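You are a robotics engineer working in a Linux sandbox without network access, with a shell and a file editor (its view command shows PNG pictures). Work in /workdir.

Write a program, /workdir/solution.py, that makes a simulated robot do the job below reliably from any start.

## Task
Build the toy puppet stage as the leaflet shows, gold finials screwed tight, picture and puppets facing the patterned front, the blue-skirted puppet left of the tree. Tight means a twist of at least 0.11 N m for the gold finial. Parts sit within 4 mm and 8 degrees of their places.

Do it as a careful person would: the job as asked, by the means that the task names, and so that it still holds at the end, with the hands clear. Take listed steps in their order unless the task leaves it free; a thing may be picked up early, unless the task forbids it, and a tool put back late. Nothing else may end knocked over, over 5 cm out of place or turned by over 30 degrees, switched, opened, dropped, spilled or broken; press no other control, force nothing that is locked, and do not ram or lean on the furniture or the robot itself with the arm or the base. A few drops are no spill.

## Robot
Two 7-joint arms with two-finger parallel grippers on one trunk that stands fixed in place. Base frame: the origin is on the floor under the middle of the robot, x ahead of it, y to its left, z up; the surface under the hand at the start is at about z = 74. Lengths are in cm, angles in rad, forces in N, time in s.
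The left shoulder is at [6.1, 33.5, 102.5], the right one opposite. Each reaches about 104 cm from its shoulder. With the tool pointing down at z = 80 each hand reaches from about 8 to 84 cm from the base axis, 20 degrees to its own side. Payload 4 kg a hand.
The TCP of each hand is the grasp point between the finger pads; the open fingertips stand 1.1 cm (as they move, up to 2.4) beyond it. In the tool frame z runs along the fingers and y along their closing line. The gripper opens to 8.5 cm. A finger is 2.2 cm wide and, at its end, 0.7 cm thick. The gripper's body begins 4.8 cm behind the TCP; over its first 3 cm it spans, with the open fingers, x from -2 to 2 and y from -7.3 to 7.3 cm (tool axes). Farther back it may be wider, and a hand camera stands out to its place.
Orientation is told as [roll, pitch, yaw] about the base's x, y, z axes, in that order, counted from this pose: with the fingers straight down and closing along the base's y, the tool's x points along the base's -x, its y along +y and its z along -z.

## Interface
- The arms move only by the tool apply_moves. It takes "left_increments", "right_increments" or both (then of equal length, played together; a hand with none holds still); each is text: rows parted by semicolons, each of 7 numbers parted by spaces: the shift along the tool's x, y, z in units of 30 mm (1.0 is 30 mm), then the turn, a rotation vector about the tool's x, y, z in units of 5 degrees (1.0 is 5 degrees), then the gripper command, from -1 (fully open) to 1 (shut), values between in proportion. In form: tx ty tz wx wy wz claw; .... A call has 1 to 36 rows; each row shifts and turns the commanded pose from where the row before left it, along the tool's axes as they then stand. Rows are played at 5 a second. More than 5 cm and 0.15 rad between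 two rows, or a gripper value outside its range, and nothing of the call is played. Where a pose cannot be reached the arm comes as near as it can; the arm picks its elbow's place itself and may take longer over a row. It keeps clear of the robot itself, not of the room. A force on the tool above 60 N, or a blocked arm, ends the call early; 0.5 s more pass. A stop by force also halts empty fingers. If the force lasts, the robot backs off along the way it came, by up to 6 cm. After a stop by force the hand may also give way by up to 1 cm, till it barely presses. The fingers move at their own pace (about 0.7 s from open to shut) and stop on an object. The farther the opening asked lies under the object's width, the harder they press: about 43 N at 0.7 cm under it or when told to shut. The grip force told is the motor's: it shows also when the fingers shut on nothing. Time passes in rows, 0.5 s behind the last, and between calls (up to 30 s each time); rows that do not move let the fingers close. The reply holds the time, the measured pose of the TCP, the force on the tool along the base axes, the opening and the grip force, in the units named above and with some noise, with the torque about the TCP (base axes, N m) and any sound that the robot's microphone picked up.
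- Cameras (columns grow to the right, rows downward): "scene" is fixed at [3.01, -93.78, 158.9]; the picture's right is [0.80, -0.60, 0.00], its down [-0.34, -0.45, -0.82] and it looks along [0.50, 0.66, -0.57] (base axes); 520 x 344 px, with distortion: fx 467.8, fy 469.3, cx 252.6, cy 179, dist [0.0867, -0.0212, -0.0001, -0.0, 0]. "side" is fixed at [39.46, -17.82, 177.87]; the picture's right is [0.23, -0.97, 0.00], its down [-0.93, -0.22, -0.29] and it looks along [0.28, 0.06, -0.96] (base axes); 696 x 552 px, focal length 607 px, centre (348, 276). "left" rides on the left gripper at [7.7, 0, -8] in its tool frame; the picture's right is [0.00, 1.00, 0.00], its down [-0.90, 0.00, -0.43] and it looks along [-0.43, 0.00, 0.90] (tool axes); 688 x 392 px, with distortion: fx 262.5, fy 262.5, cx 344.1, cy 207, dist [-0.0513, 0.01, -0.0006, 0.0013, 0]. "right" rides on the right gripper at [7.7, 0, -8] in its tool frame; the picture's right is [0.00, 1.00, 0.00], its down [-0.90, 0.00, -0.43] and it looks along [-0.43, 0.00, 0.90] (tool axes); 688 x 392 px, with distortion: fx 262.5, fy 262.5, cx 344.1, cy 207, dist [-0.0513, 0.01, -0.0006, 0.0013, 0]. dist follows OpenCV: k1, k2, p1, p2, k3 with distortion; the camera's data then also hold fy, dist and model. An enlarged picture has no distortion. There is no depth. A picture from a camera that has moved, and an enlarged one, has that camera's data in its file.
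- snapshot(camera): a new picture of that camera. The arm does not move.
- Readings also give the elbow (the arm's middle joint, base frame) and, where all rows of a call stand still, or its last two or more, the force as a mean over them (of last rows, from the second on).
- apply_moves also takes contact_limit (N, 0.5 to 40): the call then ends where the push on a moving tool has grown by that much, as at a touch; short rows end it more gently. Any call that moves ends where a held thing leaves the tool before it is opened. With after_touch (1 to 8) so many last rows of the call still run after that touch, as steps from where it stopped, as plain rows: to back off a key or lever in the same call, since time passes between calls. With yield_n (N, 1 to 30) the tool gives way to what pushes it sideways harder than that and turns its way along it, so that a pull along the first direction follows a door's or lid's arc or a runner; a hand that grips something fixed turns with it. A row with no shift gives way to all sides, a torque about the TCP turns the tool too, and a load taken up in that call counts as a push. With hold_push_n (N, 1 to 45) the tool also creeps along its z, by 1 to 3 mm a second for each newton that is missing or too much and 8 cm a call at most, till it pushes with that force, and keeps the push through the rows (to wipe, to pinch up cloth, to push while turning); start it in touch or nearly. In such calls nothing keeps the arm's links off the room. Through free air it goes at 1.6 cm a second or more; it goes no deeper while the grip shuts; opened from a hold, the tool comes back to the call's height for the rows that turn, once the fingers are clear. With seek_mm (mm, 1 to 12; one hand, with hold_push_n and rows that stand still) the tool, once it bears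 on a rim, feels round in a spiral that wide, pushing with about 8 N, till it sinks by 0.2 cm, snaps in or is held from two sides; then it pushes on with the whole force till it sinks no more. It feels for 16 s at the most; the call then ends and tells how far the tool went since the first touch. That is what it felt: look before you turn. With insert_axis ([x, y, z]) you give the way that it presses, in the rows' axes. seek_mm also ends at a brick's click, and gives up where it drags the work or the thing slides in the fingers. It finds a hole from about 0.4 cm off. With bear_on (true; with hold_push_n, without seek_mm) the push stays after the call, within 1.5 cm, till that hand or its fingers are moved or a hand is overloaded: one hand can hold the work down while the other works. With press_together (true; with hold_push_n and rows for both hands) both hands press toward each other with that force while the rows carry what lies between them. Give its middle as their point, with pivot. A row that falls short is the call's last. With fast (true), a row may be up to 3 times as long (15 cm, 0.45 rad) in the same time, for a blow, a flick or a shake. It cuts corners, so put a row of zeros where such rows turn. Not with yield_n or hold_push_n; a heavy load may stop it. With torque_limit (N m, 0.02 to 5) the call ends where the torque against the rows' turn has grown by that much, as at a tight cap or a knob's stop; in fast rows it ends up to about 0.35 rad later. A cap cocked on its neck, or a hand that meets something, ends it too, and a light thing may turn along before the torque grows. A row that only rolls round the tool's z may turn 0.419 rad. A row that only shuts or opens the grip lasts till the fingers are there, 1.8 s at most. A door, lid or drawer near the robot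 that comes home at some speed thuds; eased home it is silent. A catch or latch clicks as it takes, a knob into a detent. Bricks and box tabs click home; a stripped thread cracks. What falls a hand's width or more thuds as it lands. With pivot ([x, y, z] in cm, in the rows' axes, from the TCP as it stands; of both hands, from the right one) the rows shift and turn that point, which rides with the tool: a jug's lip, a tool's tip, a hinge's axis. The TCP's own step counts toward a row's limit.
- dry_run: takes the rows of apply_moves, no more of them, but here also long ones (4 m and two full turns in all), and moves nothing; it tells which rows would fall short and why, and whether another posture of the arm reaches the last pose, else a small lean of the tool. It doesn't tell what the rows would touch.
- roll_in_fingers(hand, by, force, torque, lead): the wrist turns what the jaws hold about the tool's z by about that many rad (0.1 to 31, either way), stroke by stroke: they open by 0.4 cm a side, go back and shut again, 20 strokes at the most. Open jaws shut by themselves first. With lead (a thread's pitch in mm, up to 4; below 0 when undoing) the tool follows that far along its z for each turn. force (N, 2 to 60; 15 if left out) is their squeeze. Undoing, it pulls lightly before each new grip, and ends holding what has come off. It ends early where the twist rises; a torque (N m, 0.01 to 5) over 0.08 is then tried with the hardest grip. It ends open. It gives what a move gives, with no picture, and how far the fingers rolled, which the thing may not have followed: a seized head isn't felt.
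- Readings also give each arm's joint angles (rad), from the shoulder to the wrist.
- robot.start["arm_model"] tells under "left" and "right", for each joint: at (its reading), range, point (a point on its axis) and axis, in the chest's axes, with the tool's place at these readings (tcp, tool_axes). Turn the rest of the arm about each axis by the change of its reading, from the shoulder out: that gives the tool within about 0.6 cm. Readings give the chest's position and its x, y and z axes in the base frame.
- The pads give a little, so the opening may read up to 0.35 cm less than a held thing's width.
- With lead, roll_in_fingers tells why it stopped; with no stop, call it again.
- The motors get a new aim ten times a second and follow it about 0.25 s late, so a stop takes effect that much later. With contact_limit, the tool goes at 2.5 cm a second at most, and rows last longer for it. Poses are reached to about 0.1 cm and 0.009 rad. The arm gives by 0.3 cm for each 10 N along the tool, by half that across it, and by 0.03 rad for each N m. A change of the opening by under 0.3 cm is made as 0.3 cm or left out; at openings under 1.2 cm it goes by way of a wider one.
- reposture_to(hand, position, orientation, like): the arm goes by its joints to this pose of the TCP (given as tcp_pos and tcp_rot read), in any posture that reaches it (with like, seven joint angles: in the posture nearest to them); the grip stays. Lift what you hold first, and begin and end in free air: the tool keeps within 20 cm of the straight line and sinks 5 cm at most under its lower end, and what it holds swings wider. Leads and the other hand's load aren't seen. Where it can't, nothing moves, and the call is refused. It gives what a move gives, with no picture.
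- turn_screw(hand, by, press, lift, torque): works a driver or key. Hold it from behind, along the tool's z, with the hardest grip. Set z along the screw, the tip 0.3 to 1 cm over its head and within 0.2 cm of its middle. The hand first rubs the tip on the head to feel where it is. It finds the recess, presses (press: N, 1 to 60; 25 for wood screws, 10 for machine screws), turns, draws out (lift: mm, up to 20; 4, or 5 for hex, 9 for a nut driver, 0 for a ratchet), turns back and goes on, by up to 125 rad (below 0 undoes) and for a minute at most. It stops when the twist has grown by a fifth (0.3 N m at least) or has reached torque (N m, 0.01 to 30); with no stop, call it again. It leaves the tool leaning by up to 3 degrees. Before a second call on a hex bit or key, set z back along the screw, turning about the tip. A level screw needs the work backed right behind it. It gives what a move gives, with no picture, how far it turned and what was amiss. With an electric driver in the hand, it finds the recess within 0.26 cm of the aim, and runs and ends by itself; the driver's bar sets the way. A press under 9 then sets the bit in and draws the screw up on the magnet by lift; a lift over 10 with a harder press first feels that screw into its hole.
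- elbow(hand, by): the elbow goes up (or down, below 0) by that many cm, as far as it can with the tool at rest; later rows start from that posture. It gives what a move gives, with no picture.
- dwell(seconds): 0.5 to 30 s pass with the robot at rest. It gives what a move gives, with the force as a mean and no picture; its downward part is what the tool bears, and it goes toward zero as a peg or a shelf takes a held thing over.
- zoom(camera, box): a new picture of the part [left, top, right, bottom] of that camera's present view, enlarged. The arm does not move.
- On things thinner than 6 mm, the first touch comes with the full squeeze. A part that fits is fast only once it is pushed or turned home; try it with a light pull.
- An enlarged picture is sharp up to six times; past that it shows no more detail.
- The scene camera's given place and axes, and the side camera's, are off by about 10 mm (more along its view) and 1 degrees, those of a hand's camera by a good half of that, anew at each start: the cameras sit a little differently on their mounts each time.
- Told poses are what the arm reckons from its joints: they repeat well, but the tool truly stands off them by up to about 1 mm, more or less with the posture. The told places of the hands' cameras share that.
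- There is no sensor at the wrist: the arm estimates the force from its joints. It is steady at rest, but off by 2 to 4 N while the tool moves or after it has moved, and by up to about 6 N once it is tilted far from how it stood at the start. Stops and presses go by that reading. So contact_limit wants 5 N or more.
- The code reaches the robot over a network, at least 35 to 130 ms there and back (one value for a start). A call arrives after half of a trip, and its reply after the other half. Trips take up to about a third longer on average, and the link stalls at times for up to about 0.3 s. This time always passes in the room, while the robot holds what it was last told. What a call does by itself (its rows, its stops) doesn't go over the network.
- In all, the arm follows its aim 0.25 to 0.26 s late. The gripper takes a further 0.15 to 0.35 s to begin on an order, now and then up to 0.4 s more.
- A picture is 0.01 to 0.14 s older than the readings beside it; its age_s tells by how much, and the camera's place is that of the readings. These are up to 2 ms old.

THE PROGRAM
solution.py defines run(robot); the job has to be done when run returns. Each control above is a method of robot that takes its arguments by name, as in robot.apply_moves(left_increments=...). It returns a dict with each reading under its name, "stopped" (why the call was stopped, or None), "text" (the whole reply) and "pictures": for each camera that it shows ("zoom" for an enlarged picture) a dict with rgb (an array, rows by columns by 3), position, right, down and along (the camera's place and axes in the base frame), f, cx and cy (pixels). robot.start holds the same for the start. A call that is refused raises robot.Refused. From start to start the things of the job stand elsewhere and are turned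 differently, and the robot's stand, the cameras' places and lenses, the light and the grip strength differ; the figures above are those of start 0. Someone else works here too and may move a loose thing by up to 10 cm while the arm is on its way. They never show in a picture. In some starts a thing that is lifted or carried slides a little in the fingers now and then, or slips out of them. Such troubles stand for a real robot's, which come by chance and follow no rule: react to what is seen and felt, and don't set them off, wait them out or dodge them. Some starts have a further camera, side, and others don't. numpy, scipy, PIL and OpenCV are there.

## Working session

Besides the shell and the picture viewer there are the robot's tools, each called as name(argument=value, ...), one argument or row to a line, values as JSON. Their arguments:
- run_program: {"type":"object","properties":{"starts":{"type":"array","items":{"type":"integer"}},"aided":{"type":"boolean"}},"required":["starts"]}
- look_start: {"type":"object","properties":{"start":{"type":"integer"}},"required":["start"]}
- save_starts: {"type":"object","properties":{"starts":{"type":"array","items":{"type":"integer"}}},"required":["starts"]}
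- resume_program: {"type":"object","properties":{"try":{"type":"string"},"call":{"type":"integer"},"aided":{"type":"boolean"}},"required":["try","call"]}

Start 0 reads:
time: 0.0
left_tcp_pos: [43.98, 13.25, 109.42]
left_tcp_rot: [0.0, 0.002, -0.002]
left_ft_force: [0.0, 0.0, 0.0]
left_torque: [0.0, 0.0, 0.0]
left_opening: 8.53
left_grasp_force: 0.1
left_joint angles: [0.113, 0.321, -0.524, 1.361, 0.159, 1.501, 2.519]
left_elbow: [18.99, 32.11, 142.51]
right_tcp_pos: [42.06, -18.55, 109.44]
right_tcp_rot: [0.002, -0.002, -0.002]
right_ft_force: [0.0, 0.0, 0.0]
right_torque: [0.0, 0.0, 0.0]
right_opening: 8.53
right_grasp_force: 0.1
right_joint angles: [-0.311, 0.295, -0.934, 1.478, 0.237, 1.485, 2.519]
right_elbow: [16.9, -37.3, 142.89]
chest position: [0.0, -0.0, 102.48]
chest axes: [[1.0, 0.0, 0.0], [0.0, 1.0, 0.0], [0.0, 0.0, 1.0]]
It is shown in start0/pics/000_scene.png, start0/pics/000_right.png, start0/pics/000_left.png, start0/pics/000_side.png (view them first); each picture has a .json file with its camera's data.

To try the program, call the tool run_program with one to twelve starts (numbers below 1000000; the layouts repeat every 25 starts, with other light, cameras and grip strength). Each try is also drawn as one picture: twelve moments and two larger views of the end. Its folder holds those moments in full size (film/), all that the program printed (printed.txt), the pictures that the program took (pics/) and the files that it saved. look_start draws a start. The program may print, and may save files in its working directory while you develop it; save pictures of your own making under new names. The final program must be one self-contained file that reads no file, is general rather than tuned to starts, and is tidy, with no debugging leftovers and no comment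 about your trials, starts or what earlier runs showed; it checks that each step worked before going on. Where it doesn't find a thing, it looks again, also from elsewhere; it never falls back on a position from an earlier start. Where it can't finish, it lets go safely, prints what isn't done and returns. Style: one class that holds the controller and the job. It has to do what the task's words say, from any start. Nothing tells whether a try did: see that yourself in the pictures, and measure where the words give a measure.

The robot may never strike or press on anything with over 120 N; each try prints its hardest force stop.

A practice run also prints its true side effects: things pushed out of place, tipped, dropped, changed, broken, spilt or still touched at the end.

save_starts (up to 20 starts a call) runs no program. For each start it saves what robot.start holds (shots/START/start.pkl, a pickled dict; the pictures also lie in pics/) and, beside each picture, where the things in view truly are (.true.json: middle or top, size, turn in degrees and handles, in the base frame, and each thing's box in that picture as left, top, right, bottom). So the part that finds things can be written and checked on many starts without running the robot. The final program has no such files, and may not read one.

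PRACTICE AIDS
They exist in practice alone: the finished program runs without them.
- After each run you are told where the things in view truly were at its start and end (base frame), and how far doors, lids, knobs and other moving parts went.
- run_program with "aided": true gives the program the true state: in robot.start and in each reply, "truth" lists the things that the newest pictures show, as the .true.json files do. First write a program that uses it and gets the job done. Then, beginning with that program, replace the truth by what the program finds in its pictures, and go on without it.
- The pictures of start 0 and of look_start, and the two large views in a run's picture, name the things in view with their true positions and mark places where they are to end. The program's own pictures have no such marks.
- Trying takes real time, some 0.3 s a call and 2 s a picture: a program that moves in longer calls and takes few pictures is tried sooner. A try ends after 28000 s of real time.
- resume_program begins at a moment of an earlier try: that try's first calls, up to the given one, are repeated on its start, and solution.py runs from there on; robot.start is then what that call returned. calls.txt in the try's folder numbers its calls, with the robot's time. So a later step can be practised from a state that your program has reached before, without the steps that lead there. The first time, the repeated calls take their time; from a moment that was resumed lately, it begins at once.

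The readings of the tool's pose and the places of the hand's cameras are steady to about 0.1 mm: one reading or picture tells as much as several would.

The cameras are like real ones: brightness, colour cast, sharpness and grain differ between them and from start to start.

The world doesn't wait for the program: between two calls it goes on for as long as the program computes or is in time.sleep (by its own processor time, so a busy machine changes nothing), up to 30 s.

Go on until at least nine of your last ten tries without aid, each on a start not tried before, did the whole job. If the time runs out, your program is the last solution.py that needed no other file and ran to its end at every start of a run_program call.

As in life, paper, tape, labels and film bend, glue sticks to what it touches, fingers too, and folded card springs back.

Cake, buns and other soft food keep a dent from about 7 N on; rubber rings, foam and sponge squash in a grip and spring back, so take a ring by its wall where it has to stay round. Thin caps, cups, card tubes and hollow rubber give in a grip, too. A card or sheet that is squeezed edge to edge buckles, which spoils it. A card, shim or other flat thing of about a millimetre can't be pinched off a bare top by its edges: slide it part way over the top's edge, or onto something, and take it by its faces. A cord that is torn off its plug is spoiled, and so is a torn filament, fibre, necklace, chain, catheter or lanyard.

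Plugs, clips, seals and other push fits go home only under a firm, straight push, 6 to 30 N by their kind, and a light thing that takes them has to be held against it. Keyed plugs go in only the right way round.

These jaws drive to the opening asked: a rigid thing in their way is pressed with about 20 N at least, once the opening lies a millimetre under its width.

```bash
cd /workdir; ls -laR . | head -100; nproc; free -g; python3 -V; pip list 2>/dev/null | head -50
```

```text
.:
total 16
drwxr-xr-x  4 agent agent 4096 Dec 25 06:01 .
drwxr-xr-x 22 root  root  4096 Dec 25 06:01 ..
drwxr-xr-x  2 agent agent 4096 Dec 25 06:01 pics
drwxr-xr-x  3 agent agent 4096 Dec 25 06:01 start0

./pics:
total 8
drwxr-xr-x 2 agent agent 4096 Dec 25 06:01 .
drwxr-xr-x 4 agent agent 4096 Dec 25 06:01 ..

./start0:
total 12
drwxr-xr-x 3 agent agent 4096 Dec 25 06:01 .
drwxr-xr-x 4 agent agent 4096 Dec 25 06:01 ..
drwxr-xr-x 2 agent agent 4096 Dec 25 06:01 pics

./start0/pics:
total 1712
drwxr-xr-x 2 agent agent   4096 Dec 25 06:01 .
drwxr-xr-x 3 agent agent   4096 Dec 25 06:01 ..
-rw-r--r-- 1 agent agent    270 Jan  1  1970 000_left.json
-rw-r--r-- 1 agent agent 386999 Jan  1  1970 000_left.png
-rw-r--r-- 1 agent agent    266 Jan  1  1970 000_right.json
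-rw-r--r-- 1 agent agent 431318 Jan  1  1970 000_right.png
-rw-r--r-- 1 agent agent    271 Jan  1  1970 000_scene.json
-rw-r--r-- 1 agent agent 304533 Jan  1  1970 000_scene.png
-rw-r--r-- 1 agent agent    197 Jan  1  1970 000_side.json
-rw-r--r-- 1 agent agent 597793 Jan  1  1970 000_side.png
2
               total        used        free      shared  buff/cache   available
Mem:               3           0           3           0           0           3
Swap:              0           0           0
Python 3.13.15
```

View /workdir/start0/pics/000_scene.png

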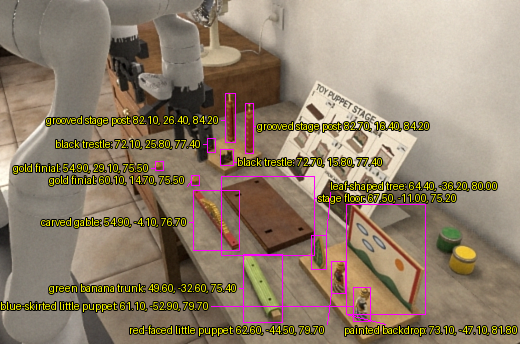

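View /workdir/start0/pics/000_side.png

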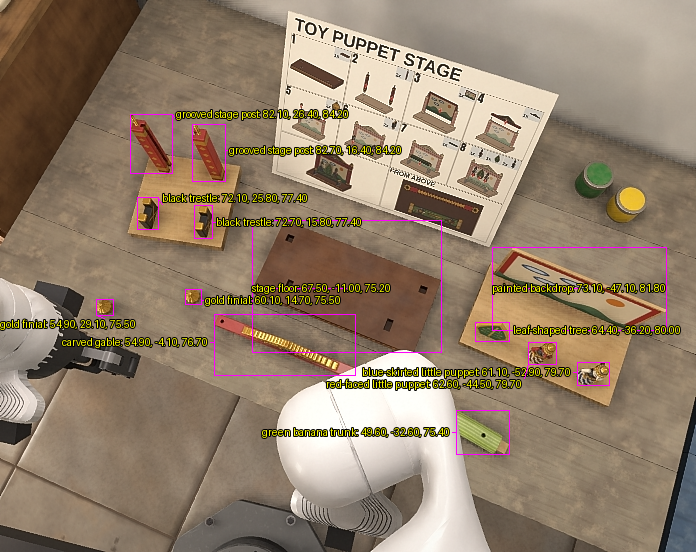

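View /workdir/start0/pics/000_left.png

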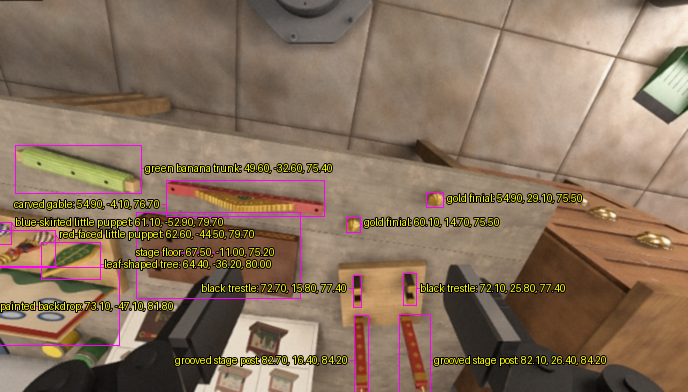

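View /workdir/start0/pics/000_right.png

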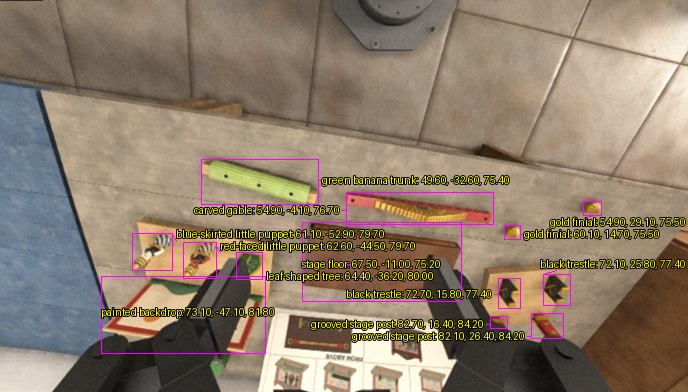

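save_starts(
  starts=[0,1,2,3,4,5,6,7,8,9,10,11,12,13,14,15,16,17,18,19],
)

```text
shots/0: start.pkl, pics/000_scene.true.json, pics/000_right.true.json, pics/000_left.true.json, pics/000_side.true.json
shots/1: start.pkl, pics/000_scene.true.json, pics/000_right.true.json, pics/000_left.true.json, pics/000_side.true.json
shots/2: start.pkl, pics/000_scene.true.json, pics/000_right.true.json, pics/000_left.true.json, pics/000_side.true.json
shots/3: start.pkl, pics/000_scene.true.json, pics/000_right.true.json, pics/000_left.true.json, pics/000_side.true.json
shots/4: start.pkl, pics/000_scene.true.json, pics/000_right.true.json, pics/000_left.true.json, pics/000_side.true.json
shots/5: start.pkl, pics/000_scene.true.json, pics/000_right.true.json, pics/000_left.true.json, pics/000_side.true.json
shots/6: start.pkl, pics/000_scene.true.json, pics/000_right.true.json, pics/000_left.true.json, pics/000_side.true.json
shots/7: start.pkl, pics/000_scene.true.json, pics/000_right.true.json, pics/000_left.true.json, pics/000_side.true.json
shots/8: start.pkl, pics/000_scene.true.json, pics/000_right.true.json, pics/000_left.true.json, pics/000_side.true.json
shots/9: start.pkl, pics/000_scene.true.json, pics/000_right.true.json, pics/000_left.true.json, pics/000_side.true.json
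shots/10: start.pkl, pics/000_scene.true.json, pics/000_right.true.json, pics/000_left.true.json, pics/000_side.true.json
shots/11: start.pkl, pics/000_scene.true.json, pics/000_right.true.json, pics/000_left.true.json, pics/000_side.true.json
shots/12: start.pkl, pics/000_scene.true.json, pics/000_right.true.json, pics/000_left.true.json, pics/000_side.true.json
shots/13: start.pkl, pics/000_scene.true.json, pics/000_right.true.json, pics/000_left.true.json, pics/000_side.true.json
shots/14: start.pkl, pics/000_scene.true.json, pics/000_right.true.json, pics/000_left.true.json, pics/000_side.true.json
shots/15: start.pkl, pics/000_scene.true.json, pics/000_right.true.json, pics/000_left.true.json, pics/000_side.true.json
shots/16: start.pkl, pics/000_scene.true.json, pics/000_right.true.json, pics/000_left.true.json, pics/000_side.true.json
shots/17: start.pkl, pics/000_scene.true.json, pics/000_right.true.json, pics/000_left.true.json, pics/000_side.true.json
shots/18: start.pkl, pics/000_scene.true.json, pics/000_right.true.json, pics/000_left.true.json, pics/000_side.true.json
shots/19: start.pkl, pics/000_scene.true.json, pics/000_right.true.json, pics/000_left.true.json, pics/000_side.true.json
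```

```bash
cd /workdir; cat start0/pics/*.json; python3 -c "
import numpy, scipy, cv2, PIL; print(numpy.__version__, scipy.__version__, cv2.__version__, PIL.__version__)
try:
    import matplotlib; print('mpl')
except Exception as e: print(e)
"; ls -R shots | head -40
```

```text
{"position": [36.4, 13.27, 117.43], "right": [0.0027, 1.0, 0.0008], "down": [0.9031, -0.0028, 0.4294], "along": [0.4294, -0.0004, -0.9031], "f": 262.5, "cx": 344.1, "cy": 207.0, "fy": 262.5, "dist": [-0.0513, 0.01, -0.0006, 0.0013, 0], "model": "radial", "age_s": 0.099}{"position": [34.33, -18.66, 117.39], "right": [0.0016, 1.0, 0.002], "down": [0.902, -0.0023, 0.4317], "along": [0.4317, 0.0012, -0.902], "f": 262.5, "cx": 344.1, "cy": 207.0, "fy": 262.5, "dist": [-0.0513, 0.01, -0.0006, 0.0013, 0], "model": "radial", "age_s": 0.1}{"position": [3.01, -93.78, 158.9], "right": [0.7969, -0.6041, 0.0], "down": [-0.3441, -0.4539, -0.8219], "along": [0.4965, 0.655, -0.5696], "f": 467.8, "cx": 252.6, "cy": 179.0, "fy": 469.3, "dist": [0.0867, -0.0212, -0.0001, -0.0, 0], "model": "radial", "age_s": 0.109}{"position": [39.46, -17.82, 177.87], "right": [0.2262, -0.9741, 0.0], "down": [-0.9336, -0.2168, -0.2852], "along": [0.2778, 0.0645, -0.9585], "f": 607.1, "cx": 348.0, "cy": 276.0, "age_s": 0.094}2.3.5 1.16.1 4.12.0 12.3.0
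No module named 'matplotlib'
shots:
0
1
10
11
12
13
14
15
16
17
18
19
2
3
4
5
6
7
8
9

shots/0:
pics
start.pkl

shots/0/pics:
000_left.json
000_left.png
000_left.true.json
000_right.json
000_right.png
000_right.true.json
000_scene.json
000_scene.png
000_scene.true.json
000_side.json
000_side.png
000_side.true.json
```

save_starts(
  starts=[20,21,22,23,24],
)

```text
shots/20: start.pkl, pics/000_scene.true.json, pics/000_right.true.json, pics/000_left.true.json, pics/000_side.true.json
shots/21: start.pkl, pics/000_scene.true.json, pics/000_right.true.json, pics/000_left.true.json, pics/000_side.true.json
shots/22: start.pkl, pics/000_scene.true.json, pics/000_right.true.json, pics/000_left.true.json, pics/000_side.true.json
shots/23: start.pkl, pics/000_scene.true.json, pics/000_right.true.json, pics/000_left.true.json, pics/000_side.true.json
shots/24: start.pkl, pics/000_scene.true.json, pics/000_right.true.json, pics/000_left.true.json, pics/000_side.true.json
```

```bash
cd /workdir; cat shots/0/pics/000_side.true.json; echo; python3 -c "
import pickle
s=pickle.load(open('shots/0/start.pkl','rb'))
for k,v in s.items():
    if k=='pictures':
        for c,p in v.items(): print(c,{a:(b.shape if hasattr(b,'shape') and a=='rgb' else b) for a,b in p.items()})
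    else: print(k,repr(v))
"
```

```text
{"time_s": 0.0, "things": [{"name": "stage floor", "centre": [67.5, -11.0, 75.2], "size": [29.6, 14.0, 2.4], "yaw": -99.0, "tilt": 0, "foot_top_z": [74.0, 76.4], "box": [252, 220, 441, 352]}, {"name": "grooved stage post", "centre": [82.1, 26.4, 84.2], "size": [2.0, 2.0, 19.5], "yaw": -86.0, "tilt": 0, "foot_top_z": [74.5, 94.0], "box": [130, 114, 172, 173]}, {"name": "black trestle", "centre": [72.1, 25.8, 77.4], "size": [1.4, 4.4, 5.9], "yaw": -86.0, "tilt": 0, "foot_top_z": [74.5, 80.4], "box": [137, 197, 158, 229]}, {"name": "grooved stage post", "centre": [82.7, 16.4, 84.2], "size": [2.0, 2.0, 19.5], "yaw": 94.0, "tilt": 0, "foot_top_z": [74.5, 94.0], "box": [192, 124, 225, 181]}, {"name": "black trestle", "centre": [72.7, 15.8, 77.4], "size": [1.4, 4.4, 5.9], "yaw": -86.0, "tilt": 0, "foot_top_z": [74.5, 80.4], "box": [194, 205, 212, 238]}, {"name": "painted backdrop", "centre": [73.1, -47.1, 81.8], "size": [24.1, 0.5, 14.8], "yaw": -101.0, "tilt": 0, "foot_top_z": [74.4, 89.2], "box": [492, 247, 666, 330]}, {"name": "carved gable", "centre": [54.9, -4.1, 76.7], "size": [27.4, 2.0, 5.4], "yaw": -99.0, "tilt": 0, "foot_top_z": [74.0, 79.4], "box": [214, 314, 355, 375]}, {"name": "green banana trunk", "centre": [49.6, -32.6, 75.4], "size": [19.8, 3.3, 2.8], "yaw": -107.0, "tilt": 0, "foot_top_z": [74.0, 76.8], "box": [456, 410, 509, 454]}, {"name": "blue-skirted little puppet", "centre": [61.1, -52.9, 79.7], "size": [3.5, 3.0, 10.6], "yaw": -101.0, "tilt": 0, "foot_top_z": [74.4, 85.0], "box": [577, 362, 609, 385]}, {"name": "leaf-shaped tree", "centre": [64.4, -36.2, 80.0], "size": [5.6, 0.6, 11.2], "yaw": -101.0, "tilt": 0, "foot_top_z": [74.4, 85.6], "box": [475, 322, 509, 341]}, {"name": "red-faced little puppet", "centre":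 [62.6, -44.5, 79.7], "size": [3.5, 2.8, 10.6], "yaw": -101.0, "tilt": 0, "foot_top_z": [74.4, 85.0], "box": [528, 342, 556, 364]}, {"name": "gold finial", "centre": [54.9, 29.1, 75.5], "size": [2.6, 2.6, 2.9], "yaw": -133.0, "tilt": 0, "foot_top_z": [74.0, 76.9], "box": [96, 299, 113, 315]}, {"name": "gold finial", "centre": [60.1, 14.7, 75.5], "size": [2.6, 2.6, 2.9], "yaw": -102.0, "tilt": 0, "foot_top_z": [74.0, 76.9], "box": [185, 289, 201, 304]}]}
stopped None
text 'time: 0.0\nleft_tcp_pos: [43.98, 13.25, 109.42]\nleft_tcp_rot: [0.0, 0.002, -0.002]\nleft_ft_force: [0.0, 0.0, 0.0]\nleft_torque: [0.0, 0.0, 0.0]\nleft_opening: 8.53\nleft_grasp_force: 0.1\nleft_joint angles: [0.113, 0.321, -0.524, 1.361, 0.159, 1.501, 2.519]\nleft_elbow: [18.99, 32.11, 142.51]\nright_tcp_pos: [42.06, -18.55, 109.44]\nright_tcp_rot: [0.002, -0.002, -0.002]\nright_ft_force: [0.0, 0.0, 0.0]\nright_torque: [0.0, 0.0, 0.0]\nright_opening: 8.53\nright_grasp_force: 0.1\nright_joint angles: [-0.311, 0.295, -0.934, 1.478, 0.237, 1.485, 2.519]\nright_elbow: [16.9, -37.3, 142.89]\nchest position: [0.0, -0.0, 102.48]\nchest axes: [[1.0, 0.0, 0.0], [0.0, 1.0, 0.0], [0.0, 0.0, 1.0]]'
time 0.0
left_tcp_pos [43.98, 13.25, 109.42]
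left_tcp_rot [0.0, 0.002, -0.002]
left_ft_force [0.0, 0.0, 0.0]
left_torque [0.0, 0.0, 0.0]
left_opening 8.53
left_grasp_force 0.1
left_joint angles [0.113, 0.321, -0.524, 1.361, 0.159, 1.501, 2.519]
left_elbow [18.99, 32.11, 142.51]
right_tcp_pos [42.06, -18.55, 109.44]
right_tcp_rot [0.002, -0.002, -0.002]
right_ft_force [0.0, 0.0, 0.0]
right_torque [0.0, 0.0, 0.0]
right_opening 8.53
right_grasp_force 0.1
right_joint angles [-0.311, 0.295, -0.934, 1.478, 0.237, 1.485, 2.519]
right_elbow [16.9, -37.3, 142.89]
chest position [0.0, -0.0, 102.48]
chest axes [[1.0, 0.0, 0.0], [0.0, 1.0, 0.0], [0.0, 0.0, 1.0]]
scene {'position': array([  3.01, -93.78, 158.9 ]), 'right': array([ 0.7969, -0.6041,  0.    ]), 'down': array([-0.3441, -0.4539, -0.8219]), 'along': array([ 0.4965,  0.655 , -0.5696]), 'f': 467.8, 'cx': 252.6, 'cy': 179.0, 'fy': 469.3, 'dist': array([ 0.0867, -0.0212, -0.0001, -0.    ,  0.    ]), 'model': 'radial', 'age_s': 0.109, 'rgb': (344, 520, 3)}
right {'position': array([ 34.33, -18.66, 117.39]), 'right': array([0.0016, 1.    , 0.002 ]), 'down': array([ 0.902 , -0.0023,  0.4317]), 'along': array([ 0.4317,  0.0012, -0.902 ]), 'f': 262.5, 'cx': 344.1, 'cy': 207.0, 'fy': 262.5, 'dist': array([-0.0513,  0.01  , -0.0006,  0.0013,  0.    ]), 'model': 'radial', 'age_s': 0.1, 'rgb': (392, 688, 3)}
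left {'position': array([ 36.4 ,  13.27, 117.43]), 'right': array([2.7e-03, 1.0e+00, 8.0e-04]), 'down': array([ 0.9031, -0.0028,  0.4294]), 'along': array([ 4.294e-01, -4.000e-04, -9.031e-01]), 'f': 262.5, 'cx': 344.1, 'cy': 207.0, 'fy': 262.5, 'dist': array([-0.0513,  0.01  , -0.0006,  0.0013,  0.    ]), 'model': 'radial', 'age_s': 0.099, 'rgb': (392, 688, 3)}
side {'position': array([ 39.46, -17.82, 177.87]), 'right': array([ 0.2262, -0.9741,  0.    ]), 'down': array([-0.9336, -0.2168, -0.2852]), 'along': array([ 0.2778,  0.0645, -0.9585]), 'f': 607.1, 'cx': 348.0, 'cy': 276.0, 'age_s': 0.094, 'rgb': (552, 696, 3)}
arm_model {'left': {'at': [0.11327, 0.32132, -0.52325, 1.36171, 0.15848, 1.50098, 2.51851], 'range': [[-3.05433, 3.05433], [-2.19911, 2.19911], [-3.05433, 3.05433], [0.03491, 2.53073], [-3.05433, 3.05433], [-2.04204, 2.04204], [-3.05433, 3.05433]], 'point': [[6.0, 33.0, -12.84], [6.06, 33.53, 0.0], [12.74, 33.42, 19.96], [18.98, 32.15, 40.02], [35.47, 19.46, 38.65], [44.02, 13.26, 37.9], [44.0, 13.25, 21.16]], 'axis': [[0.0, 0.0, -1.0], [0.1131, 0.9936, 0.0], [0.3138, -0.0357, 0.9488], [0.569, 0.807, -0.1578], [0.8087, -0.584, -0.0706], [0.5854, 0.8107, -0.0005], [-0.001, 0.0001, -1.0]], 'slides': [False, False, False, False, False, False, False], 'tcp': [43.98, 13.25, 6.95], 'tool_axes': [[-1.0, 0.0022, 0.001], [0.0022, 1.0, 0.0001], [-0.001, 0.0001, -1.0]]}, 'right': {'at': [-0.31049, 0.29514, -0.93288, 1.47847, 0.23667, 1.48475, 2.51886], 'range': [[-3.05433, 3.05433], [-2.19911, 2.19911], [-3.05433, 3.05433], [0.03491, 2.53073], [-3.05433, 3.05433], [-2.04204, 2.04204], [-3.05433, 3.05433]], 'point': [[6.0, -33.0, -12.84], [5.84, -33.51, 0.0], [11.47, -35.99, 20.13], [16.94, -37.35, 40.41], [33.48, -24.74, 38.8], [42.05, -18.58, 37.91], [42.06, -18.55, 21.16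]], 'axis': [[0.0, 0.0, 1.0], [0.3055, 0.9522, 0.0], [-0.277, 0.0889, -0.9568], [-0.5499, 0.8019, 0.2337], [-0.8102, -0.5801, 0.0842], [-0.5822, 0.8131, 0.0001], [-0.0013, -0.001, 1.0]], 'slides': [False, False, False, False, False, False, False], 'tcp': [42.08, -18.54, 6.96], 'tool_axes': [[-1.0, 0.0013, -0.0013], [0.0013, 1.0, 0.001], [0.0013, 0.001, -1.0]]}}
```

```bash
cd /workdir; mkdir -p work; cat > work/summ.py <<'E'
import json,pickle,glob,numpy as np
for s in range(25):
    st=pickle.load(open(f'shots/{s}/start.pkl','rb'))
    T={}
    for f in glob.glob(f'shots/{s}/pics/*.true.json'):
        for t in json.load(open(f))['things']:
            T[(t['name'],tuple(t['centre']))]=t
    print('== start',s,list(st['pictures']),st['left_tcp_pos'],st['right_tcp_pos'],st['chest position'])
    for k in sorted(T):
        t=T[k]; print('   ',t['name'].ljust(28),t['centre'],t['size'],t['yaw'],t['tilt'],t['foot_top_z'],{a:b for a,b in t.items() if a not in('name','centre','size','yaw','tilt','foot_top_z','box')} or '')
E
python3 work/summ.py | head -180
```

```text
== start 0 ['scene', 'right', 'left', 'side'] [43.98, 13.25, 109.42] [42.06, -18.55, 109.44] [0.0, -0.0, 102.48]
    black trestle                [72.1, 25.8, 77.4] [1.4, 4.4, 5.9] -86.0 0 [74.5, 80.4] 
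    black trestle                [72.7, 15.8, 77.4] [1.4, 4.4, 5.9] -86.0 0 [74.5, 80.4] 
    blue-skirted little puppet   [61.1, -52.9, 79.7] [3.5, 3.0, 10.6] -101.0 0 [74.4, 85.0] 
    carved gable                 [54.9, -4.1, 76.7] [27.4, 2.0, 5.4] -99.0 0 [74.0, 79.4] 
    gold finial                  [54.9, 29.1, 75.5] [2.6, 2.6, 2.9] -133.0 0 [74.0, 76.9] 
    gold finial                  [60.1, 14.7, 75.5] [2.6, 2.6, 2.9] -102.0 0 [74.0, 76.9] 
    green banana trunk           [49.6, -32.6, 75.4] [19.8, 3.3, 2.8] -107.0 0 [74.0, 76.8] 
    grooved stage post           [82.1, 26.4, 84.2] [2.0, 2.0, 19.5] -86.0 0 [74.5, 94.0] 
    grooved stage post           [82.7, 16.4, 84.2] [2.0, 2.0, 19.5] 94.0 0 [74.5, 94.0] 
    leaf-shaped tree             [64.4, -36.2, 80.0] [5.6, 0.6, 11.2] -101.0 0 [74.4, 85.6] 
    painted backdrop             [73.1, -47.1, 81.8] [24.1, 0.5, 14.8] -101.0 0 [74.4, 89.2] 
    red-faced little puppet      [62.6, -44.5, 79.7] [3.5, 2.8, 10.6] -101.0 0 [74.4, 85.0] 
    stage floor                  [67.5, -11.0, 75.2] [29.6, 14.0, 2.4] -99.0 0 [74.0, 76.4] 
== start 1 ['scene', 'right', 'left', 'side'] [50.5, 20.12, 102.74] [47.41, -26.53, 105.64] [0.01, -0.01, 102.48]
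    black trestle                [69.6, 13.4, 77.4] [1.4, 4.4, 5.9] -119.0 0 [74.5, 80.4] 
    black trestle                [74.4, 22.1, 77.4] [1.4, 4.4, 5.9] -119.0 0 [74.5, 80.4] 
    blue-skirted little puppet   [57.0, -51.1, 79.7] [3.5, 3.0, 10.6] -92.0 0 [74.4, 85.0] 
    carved gable                 [56.1, -4.7, 76.7] [27.4, 2.0, 5.4] -106.0 0 [74.0, 79.4] 
    figure holder                [62.0, -43.3, 75.1] [26.0, 15.5, 2.2] -92.0 0 [74.0, 76.2] 
    gold finial                  [56.5, 21.8, 75.5] [2.6, 2.6, 2.9] -81.0 0 [74.0, 76.9] 
    gold finial                  [67.6, 27.5, 75.5] [2.6, 2.6, 2.9] -78.0 0 [74.0, 76.9] 
    green banana trunk           [47.4, -32.0, 75.4] [19.8, 3.3, 2.8] -102.0 0 [74.0, 76.8] 
    grooved stage post           [78.3, 8.5, 84.2] [2.0, 2.0, 19.5] 61.0 0 [74.5, 94.0] 
    grooved stage post           [83.2, 17.2, 84.2] [2.0, 2.0, 19.5] -119.0 0 [74.5, 94.0] 
    leaf-shaped tree             [57.7, -34.1, 80.0] [5.6, 0.6, 11.2] -92.0 0 [74.4, 85.6] 
    painted backdrop             [68.0, -43.5, 81.8] [24.1, 0.5, 14.8] -92.0 0 [74.4, 89.2] 
    post holder                  [75.9, 15.5, 75.1] [17.0, 16.0, 2.2] -119.0 0 [74.0, 76.2] 
    red-faced little puppet      [57.3, -42.6, 79.7] [3.5, 2.8, 10.6] -92.0 0 [74.4, 85.0] 
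    stage floor                  [67.5, -11.0, 75.2] [29.6, 14.0, 2.4] -99.0 0 [74.0, 76.4] 
== start 2 ['scene', 'right', 'left', 'side'] [43.56, 14.7, 105.02] [42.06, -18.64, 108.39] [0.0, 0.0, 102.49]
    black trestle                [70.7, 13.8, 77.4] [1.4, 4.4, 5.9] -104.0 0 [74.5, 80.4] 
    black trestle                [73.1, 23.5, 77.4] [1.4, 4.4, 5.9] -104.0 0 [74.5, 80.4] 
    blue-skirted little puppet   [58.6, -53.5, 79.7] [3.5, 3.0, 10.6] -102.0 0 [74.4, 85.0] 
    carved gable                 [52.7, -5.1, 76.7] [27.4, 2.0, 5.4] -99.0 0 [74.0, 79.4] 
    gold finial                  [54.9, 23.7, 75.5] [2.6, 2.6, 2.9] -93.0 0 [74.0, 76.9] 
    gold finial                  [61.9, 26.4, 75.5] [2.6, 2.6, 2.9] -77.0 0 [74.0, 76.9] 
    green banana trunk           [47.5, -32.6, 75.4] [19.8, 3.3, 2.8] -107.0 0 [74.0, 76.8] 
    grooved stage post           [80.3, 11.3, 84.2] [2.0, 2.0, 19.5] 76.0 0 [74.5, 94.0] 
    grooved stage post           [82.8, 21.0, 84.2] [2.0, 2.0, 19.5] -104.0 0 [74.5, 94.0] 
    leaf-shaped tree             [62.1, -36.8, 80.0] [5.6, 0.6, 11.2] -102.0 0 [74.4, 85.6] 
    painted backdrop             [70.7, -47.9, 81.8] [24.1, 0.5, 14.8] -102.0 0 [74.4, 89.2] 
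    post holder                  [76.3, 17.5, 75.1] [17.0, 16.0, 2.2] -104.0 0 [74.0, 76.2] 
    red-faced little puppet      [60.3, -45.1, 79.7] [3.5, 2.8, 10.6] -102.0 0 [74.4, 85.0] 
    stage floor                  [67.5, -11.0, 75.2] [29.6, 14.0, 2.4] -99.0 0 [74.0, 76.4] 
== start 3 ['scene', 'right', 'left', 'side'] [32.2, 56.06, 107.28] [49.19, -23.09, 99.49] [0.0, -0.01, 102.47]
    black trestle                [70.4, 26.1, 77.4] [1.4, 4.4, 5.9] -74.0 0 [74.5, 80.4] 
    black trestle                [73.2, 16.5, 77.4] [1.4, 4.4, 5.9] -74.0 0 [74.5, 80.4] 
    blue-skirted little puppet   [62.8, -55.2, 79.7] [3.5, 3.0, 10.6] -89.0 0 [74.4, 85.0] 
    carved gable                 [59.6, 0.3, 76.7] [27.4, 2.0, 5.4] -117.0 0 [74.0, 79.4] 
    figure holder                [67.4, -47.1, 75.1] [26.0, 15.5, 2.2] -89.0 0 [74.0, 76.2] 
    gold finial                  [55.3, 25.4, 75.5] [2.6, 2.6, 2.9] -66.0 0 [74.0, 76.9] 
    gold finial                  [57.1, 13.1, 75.5] [2.6, 2.6, 2.9] -127.0 0 [74.0, 76.9] 
    green banana trunk           [48.4, -30.2, 75.4] [19.8, 3.3, 2.8] -100.0 0 [74.0, 76.8] 
    grooved stage post           [80.1, 28.9, 84.2] [2.0, 2.0, 19.5] -74.0 0 [74.5, 94.0] 
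    grooved stage post           [82.8, 19.3, 84.2] [2.0, 2.0, 19.5] 106.0 0 [74.5, 94.0] 
    leaf-shaped tree             [62.5, -38.2, 80.0] [5.6, 0.6, 11.2] -89.0 0 [74.4, 85.6] 
    painted backdrop             [73.3, -47.1, 81.8] [24.1, 0.5, 14.8] -89.0 0 [74.4, 89.2] 
    red-faced little puppet      [62.6, -46.7, 79.7] [3.5, 2.8, 10.6] -89.0 0 [74.4, 85.0] 
    stage floor                  [67.5, -11.0, 75.2] [29.6, 14.0, 2.4] -99.0 0 [74.0, 76.4] 
== start 4 ['scene', 'right', 'left', 'side'] [44.15, 12.92, 109.18] [41.68, -19.55, 110.43] [-0.0, -0.01, 102.48]
    black trestle                [73.0, 20.5, 77.4] [1.4, 4.4, 5.9] -81.0 0 [74.5, 80.4] 
    black trestle                [74.7, 10.6, 77.4] [1.4, 4.4, 5.9] -81.0 0 [74.5, 80.4] 
    blue-skirted little puppet   [57.6, -55.5, 79.7] [3.5, 3.0, 10.6] -86.0 0 [74.4, 85.0] 
    carved gable                 [54.7, -2.7, 76.7] [27.4, 2.0, 5.4] -119.0 0 [74.0, 79.4] 
    gold finial                  [53.2, 16.4, 75.5] [2.6, 2.6, 2.9] -124.0 0 [74.0, 76.9] 
    gold finial                  [69.2, 28.8, 75.5] [2.6, 2.6, 2.9] -122.0 0 [74.0, 76.9] 
    green banana trunk           [47.4, -32.0, 75.4] [19.8, 3.3, 2.8] -102.0 0 [74.0, 76.8] 
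    grooved stage post           [82.9, 22.1, 84.2] [2.0, 2.0, 19.5] -81.0 0 [74.5, 94.0] 
    grooved stage post           [84.5, 12.2, 84.2] [2.0, 2.0, 19.5] 99.0 0 [74.5, 94.0] 
    leaf-shaped tree             [56.4, -38.5, 80.0] [5.6, 0.6, 11.2] -86.0 0 [74.4, 85.6] 
    painted backdrop             [67.7, -46.8, 81.8] [24.1, 0.5, 14.8] -86.0 0 [74.4, 89.2] 
    red-faced little puppet      [57.0, -47.0, 79.7] [3.5, 2.8, 10.6] -86.0 0 [74.4, 85.0] 
    stage floor                  [67.5, -11.0, 75.2] [29.6, 14.0, 2.4] -99.0 0 [74.0, 76.4] 
== start 5 ['scene', 'right', 'left', 'side'] [44.93, 9.79, 103.72] [49.85, -21.68, 101.71] [0.01, 0.0, 102.48]
    black trestle                [67.1, 15.5, 77.4] [1.4, 4.4, 5.9] -116.0 0 [74.5, 80.4] 
    black trestle                [71.5, 24.5, 77.4] [1.4, 4.4, 5.9] -116.0 0 [74.5, 80.4] 
    blue-skirted little puppet   [56.2, -50.0, 79.7] [3.5, 3.0, 10.6] -103.0 0 [74.4, 85.0] 
    carved gable                 [53.4, -4.9, 76.7] [27.4, 2.0, 5.4] -98.0 0 [74.0, 79.4] 
    figure holder                [62.5, -43.2, 75.1] [26.0, 15.5, 2.2] -103.0 0 [74.0, 76.2] 
    gold finial                  [51.8, 13.7, 75.5] [2.6, 2.6, 2.9] -66.0 0 [74.0, 76.9] 
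    gold finial                  [57.7, 30.2, 75.5] [2.6, 2.6, 2.9] -91.0 0 [74.0, 76.9] 
    green banana trunk           [47.4, -32.0, 75.4] [19.8, 3.3, 2.8] -102.0 0 [74.0, 76.8] 
    grooved stage post           [76.1, 11.1, 84.2] [2.0, 2.0, 19.5] 64.0 0 [74.5, 94.0] 
    grooved stage post           [80.5, 20.1, 84.2] [2.0, 2.0, 19.5] -116.0 0 [74.5, 94.0] 
    leaf-shaped tree             [60.0, -33.4, 80.0] [5.6, 0.6, 11.2] -103.0 0 [74.4, 85.6] 
    painted backdrop             [68.3, -44.6, 81.8] [24.1, 0.5, 14.8] -103.0 0 [74.4, 89.2] 
    post holder                  [73.4, 18.0, 75.1] [17.0, 16.0, 2.2] -116.0 0 [74.0, 76.2] 
    red-faced little puppet      [58.0, -41.7, 79.7] [3.5, 2.8, 10.6] -103.0 0 [74.4, 85.0] 
    stage floor                  [67.5, -11.0, 75.2] [29.6, 14.0, 2.4] -99.0 0 [74.0, 76.4] 
== start 6 ['scene', 'right', 'left', 'side'] [42.45, 17.62, 109.44] [52.66, -34.16, 99.94] [-0.0, -0.01, 102.49]
    black trestle                [61.2, 14.2, 77.4] [1.4, 4.4, 5.9] -124.0 0 [74.5, 80.4] 
    black trestle                [66.9, 22.5, 77.4] [1.4, 4.4, 5.9] -124.0 0 [74.5, 80.4] 
    blue-skirted little puppet   [59.7, -55.5, 79.7] [3.5, 3.0, 10.6] -92.0 0 [74.4, 85.0] 
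    carved gable                 [56.6, -6.8, 76.7] [27.4, 2.0, 5.4] -101.0 0 [74.0, 79.4] 
    figure holder                [64.7, -47.7, 75.1] [26.0, 15.5, 2.2] -92.0 0 [74.0, 76.2] 
    gold finial                  [55.2, 23.2, 75.5] [2.6, 2.6, 2.9] -67.0 0 [74.0, 76.9] 
    gold finial                  [56.6, 31.2, 75.5] [2.6, 2.6, 2.9] -85.0 0 [74.0, 76.9] 
    green banana trunk           [48.7, -32.3, 75.4] [19.8, 3.3, 2.8] -107.0 0 [74.0, 76.8] 
    grooved stage post           [69.5, 8.6, 84.2] [2.0, 2.0, 19.5] 56.0 0 [74.5, 94.0] 
    grooved stage post           [75.1, 16.8, 84.2] [2.0, 2.0, 19.5] -124.0 0 [74.5, 94.0] 
    leaf-shaped tree             [60.2, -38.5, 80.0] [5.6, 0.6, 11.2] -92.0 0 [74.4, 85.6] 
    painted backdrop             [70.6, -47.9, 81.8] [24.1, 0.5, 14.8] -92.0 0 [74.4, 89.2] 
    post holder                  [67.8, 15.8, 75.1] [17.0, 16.0, 2.2] -124.0 0 [74.0, 76.2] 
    red-faced little puppet      [59.9, -47.0, 79.7] [3.5, 2.8, 10.6] -92.0 0 [74.4, 85.0] 
    stage floor                  [67.5, -11.0, 75.2] [29.6, 14.0, 2.4] -99.0 0 [74.0, 76.4] 
    stage leaflet                [89.8, -17.6, 87.3] [42.0, 19.3, 26.5] -98.0 0 [74.0, 100.5] 
== start 7 ['scene', 'right', 'left', 'side'] [50.62, 19.74, 104.78] [47.38, -26.6, 105.88] [-0.01, 0.01, 102.48]
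    black trestle                [69.7, 11.4, 77.4] [1.4, 4.4, 5.9] -93.0 0 [74.5, 80.4] 
    black trestle                [70.2, 21.4, 77.4] [1.4, 4.4, 5.9] -93.0 0 [74.5, 80.4] 
    blue-skirted little puppet   [63.0, -54.6, 79.7] [3.5, 3.0, 10.6] -77.0 0 [74.4, 85.0] 
    carved gable                 [55.4, -4.9, 76.7] [27.4, 2.0, 5.4] -102.0 0 [74.0, 79.4] 
    figure holder                [65.8, -45.8, 75.1] [26.0, 15.5, 2.2] -77.0 0 [74.0, 76.2] 
    gold finial                  [59.3, 24.1, 75.5] [2.6, 2.6, 2.9] -92.0 0 [74.0, 76.9] 
    gold finial                  [63.4, 30.7, 75.5] [2.6, 2.6, 2.9] -80.0 0 [74.0, 76.9] 
    green banana trunk           [47.6, -29.6, 75.4] [19.8, 3.3, 2.8] -104.0 0 [74.0, 76.8] 
    grooved stage post           [79.7, 11.0, 84.2] [2.0, 2.0, 19.5] 87.0 0 [74.5, 94.0] 
    grooved stage post           [80.2, 21.0, 84.2] [2.0, 2.0, 19.5] -93.0 0 [74.5, 94.0] 
    leaf-shaped tree             [59.1, -38.1, 80.0] [5.6, 0.6, 11.2] -77.0 0 [74.4, 85.6] 
    painted backdrop             [71.6, -44.4, 81.8] [24.1, 0.5, 14.8] -77.0 0 [74.4, 89.2] 
    post holder                  [74.4, 16.2, 75.1] [17.0, 16.0, 2.2] -93.0 0 [74.0, 76.2] 
    red-faced little puppet      [61.0, -46.4, 79.7] [3.5, 2.8, 10.6] -77.0 0 [74.4, 85.0] 
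    stage floor                  [67.5, -11.0, 75.2] [29.6, 14.0, 2.4] -99.0 0 [74.0, 76.4] 
== start 8 ['scene', 'right', 'left', 'side'] [51.82, 16.35, 102.54] [42.59, -17.26, 110.06] [0.0, 0.01, 102.47]
    black trestle                [69.4, 19.0, 77.4] [1.4, 4.4, 5.9] -65.0 0 [74.5, 80.4] 
    black trestle                [73.5, 9.9, 77.4] [1.4, 4.4, 5.9] -65.0 0 [74.5, 80.4] 
    blue-skirted little puppet   [55.5, -45.7, 79.7] [3.5, 3.0, 10.6] -99.0 0 [74.4, 85.0] 
    carved gable                 [55.0, -4.4, 76.7] [27.4, 2.0, 5.4] -118.0 0 [74.0, 79.4] 
    figure holder                [61.3, -38.5, 75.1] [26.0, 15.5, 2.2] -99.0 0 [74.0, 76.2] 
    gold finial                  [61.9, 25.0, 75.5] [2.6, 2.6, 2.9] -109.0 0 [74.0, 76.9] 
    gold finial                  [64.0, 31.4, 75.5] [2.6, 2.6, 2.9] -87.0 0 [74.0, 76.9] 
    green banana trunk           [47.4, -32.0, 75.4] [19.8, 3.3, 2.8] -102.0 0 [74.0, 76.8] 
    grooved stage post           [78.5, 23.2, 84.2] [2.0, 2.0, 19.5] -65.0 0 [74.5, 94.0] 
    grooved stage post           [82.6, 14.1, 84.2] [2.0, 2.0, 19.5] 115.0 0 [74.5, 94.0] 
    leaf-shaped tree             [57.9, -28.9, 80.0] [5.6, 0.6, 11.2] -99.0 0 [74.4, 85.6] 
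    painted backdrop             [67.2, -39.4, 81.8] [24.1, 0.5, 14.8] -99.0 0 [74.4, 89.2] 
    post holder                  [75.5, 16.3, 75.1] [17.0, 16.0, 2.2] -65.0 0 [74.0, 76.2] 
    red-faced little puppet      [56.6, -37.3, 79.7] [3.5, 2.8, 10.6] -99.0 0 [74.4, 85.0] 
    stage floor                  [67.5, -11.0, 75.2] [29.6, 14.0, 2.4] -99.0 0 [74.0, 76.4] 
== start 9 ['scene', 'right', 'left', 'side'] [44.67, 10.83, 107.5] [45.51, -29.64, 105.18] [0.01, 0.02, 102.48]
    black trestle                [72.8, 20.1, 77.4] [1.4, 4.4, 5.9] -79.0 0 [74.5, 80.4] 
    black trestle                [74.7, 10.3, 77.4] [1.4, 4.4, 5.9] -79.0 0 [74.5, 80.4] 
    blue-skirted little puppet   [62.4, -56.2, 79.7] [3.5, 3.0, 10.6] -81.0 0 [74.4, 85.0] 
    carved gable                 [56.3, -6.6, 76.7] [27.4, 2.0, 5.4] -85.0 0 [74.0, 79.4] 
    figure holder                [65.8, -47.6, 75.1] [26.0, 15.5, 2.2] -81.0 0 [74.0, 76.2] 
    gold finial                  [54.3, 17.4, 75.5] [2.6, 2.6, 2.9] -132.0 0 [74.0, 76.9] 
    gold finial                  [70.2, 29.8, 75.5] [2.6, 2.6, 2.9] -115.0 0 [74.0, 76.9] 
    green banana trunk           [48.1, -30.0, 75.4] [19.8, 3.3, 2.8] -106.0 0 [74.0, 76.8] 
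    grooved stage post           [82.6, 22.0, 84.2] [2.0, 2.0, 19.5] -79.0 0 [74.5, 94.0] 
    grooved stage post           [84.5, 12.2, 84.2] [2.0, 2.0, 19.5] 101.0 0 [74.5, 94.0] 
    leaf-shaped tree             [59.8, -39.4, 80.0] [5.6, 0.6, 11.2] -81.0 0 [74.4, 85.6] 
    painted backdrop             [71.7, -46.7, 81.8] [24.1, 0.5, 14.8] -81.0 0 [74.4, 89.2] 
    red-faced little puppet      [61.0, -47.8, 79.7] [3.5, 2.8, 10.6] -81.0 0 [74.4, 85.0] 
    stage floor                  [67.5, -11.0, 75.2] [29.6, 14.0, 2.4] -99.0 0 [74.0, 76.4] 
== start 10 ['scene', 'right', 'left', 'side'] [43.13, 62.48, 103.11] [48.92, -23.73, 105.29] [-0.01, 0.01, 102.47]
    black trestle                [69.7, 19.0, 77.4] [1.4, 4.4, 5.9] -130.0 0 [74.5, 80.4] 
    black trestle                [76.1, 26.7, 77.4] [1.4, 4.4, 5.9] -130.0 0 [74.5, 80.4] 
    blue-skirted little puppet   [61.5, -56.2, 79.7] [3.5, 3.0, 10.6] -81.0 0 [74.4, 85.0] 
    carved gable                 [55.7, -4.1, 76.7] [27.4, 2.0, 5.4] -97.0 0 [74.0, 79.4] 
    figure holder                [64.9, -47.6, 75.1] [26.0, 15.5, 2.2] -81.0 0 [74.0, 76.2] 
    gold finial                  [55.4, 19.8, 75.5] [2.6, 2.6, 2.9] -94.0 0 [74.0, 76.9] 
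    gold finial                  [59.7, 27.2, 75.5] [2.6, 2.6, 2.9] -129.0 0 [74.0, 76.9] 
    green banana trunk           [47.4, -32.0, 75.4] [19.8, 3.3, 2.8] -102.0 0 [74.0, 76.8] 
    grooved stage post           [77.3, 12.6, 84.2] [2.0, 2.0, 19.5] 50.0 0 [74.5, 94.0] 
    grooved stage post           [83.7, 20.2, 84.2] [2.0, 2.0, 19.5] -130.0 0 [74.5, 94.0] 
    leaf-shaped tree             [58.8, -39.4, 80.0] [5.6, 0.6, 11.2] -81.0 0 [74.4, 85.6] 
    painted backdrop             [70.8, -46.7, 81.8] [24.1, 0.5, 14.8] -81.0 0 [74.4, 89.2] 
    red-faced little puppet      [60.1, -47.8, 79.7] [3.5, 2.8, 10.6] -81.0 0 [74.4, 85.0] 
    stage floor                  [67.5, -11.0, 75.2] [29.6, 14.0, 2.4] -99.0 0 [74.0, 76.4] 
== start 11 ['scene', 'right', 'left', 'side'] [42.81, 16.87, 105.99] [46.23, -28.52, 107.39] [0.01, -0.01, 102.49]
    black trestle                [72.5, 17.2, 77.4] [1.4, 4.4, 5.9] -109.0 0 [74.5, 80.4] 
    black trestle                [75.8, 26.7, 77.4] [1.4, 4.4, 5.9] -109.0 0 [74.5, 80.4] 
    blue-skirted little puppet   [64.1, -54.2, 79.7] [3.5, 3.0, 10.6] -83.0 0 [74.4, 85.0] 
    carved gable                 [54.2, 0.1, 76.7] [27.4, 2.0, 5.4] -97.0 0 [74.0, 79.4] 
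    figure holder                [67.7, -45.7, 75.1] [26.0, 15.5, 2.2] -83.0 0 [74.0, 76.2] 
    gold finial                  [63.6, 13.5, 75.5] [2.6, 2.6, 2.9] -77.0 0 [74.0, 76.9] 
    gold finial                  [68.0, 29.8, 75.5] [2.6, 2.6, 2.9] -135.0 0 [74.0, 76.9] 
    green banana trunk           [47.1, -31.3, 75.4] [19.8, 3.3, 2.8] -101.0 0 [74.0, 76.8] 
    grooved stage post           [81.9, 13.9, 84.2] [2.0, 2.0, 19.5] 71.0 0 [74.5, 94.0] 
    grooved stage post           [85.2, 23.4, 84.2] [2.0, 2.0, 19.5] -109.0 0 [74.5, 94.0] Traceback (most recent call last):
  File "/workdir/work/summ.py", line 10, in <module>
    t=T[k]; print('   ',t['name'].ljust(28),t['centre'],t['size'],t['yaw'],t['tilt'],t['foot_top_z'],{a:b for a,b in t.items() if a not in('name','centre','size','yaw','tilt','foot_top_z','box')} or '')
            ~~~~~^^^^^^^^^^^^^^^^^^^^^^^^^^^^^^^^^^^^^^^^^^^^^^^^^^^^^^^^^^^^^^^^^^^^^^^^^^^^^^^^^^^^^^^^^^^^^^^^^^^^^^^^^^^^^^^^^^^^^^^^^^^^^^^^^^^^^^^^^^^^^^^^^^^^^^^^^^^^^^^^^^^^^^^^^^^^^^^^^^^^^^^^^
BrokenPipeError: [Errno 32] Broken pipe
```

```bash
cd /workdir; python3 -c "
import pickle,numpy as np,cv2
ims=[]
for s in range(25):
    st=pickle.load(open(f'shots/{s}/start.pkl','rb'))
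    im=st['pictures']['side']['rgb'].copy()
    im=cv2.resize(im,(696,552))
    cv2.putText(im,str(s),(5,30),0,1,(255,0,0),2)
    ims.append(im)
for k in range(0,25,6):
    g=ims[k:k+6]
    while len(g)<6: g.append(np.zeros_like(g[0]))
    m=np.vstack([np.hstack(g[:3]),np.hstack(g[3:])])
    cv2.imwrite(f'work/side{k}.png',m[...,::-1])
"
```

```text
(no output)
```

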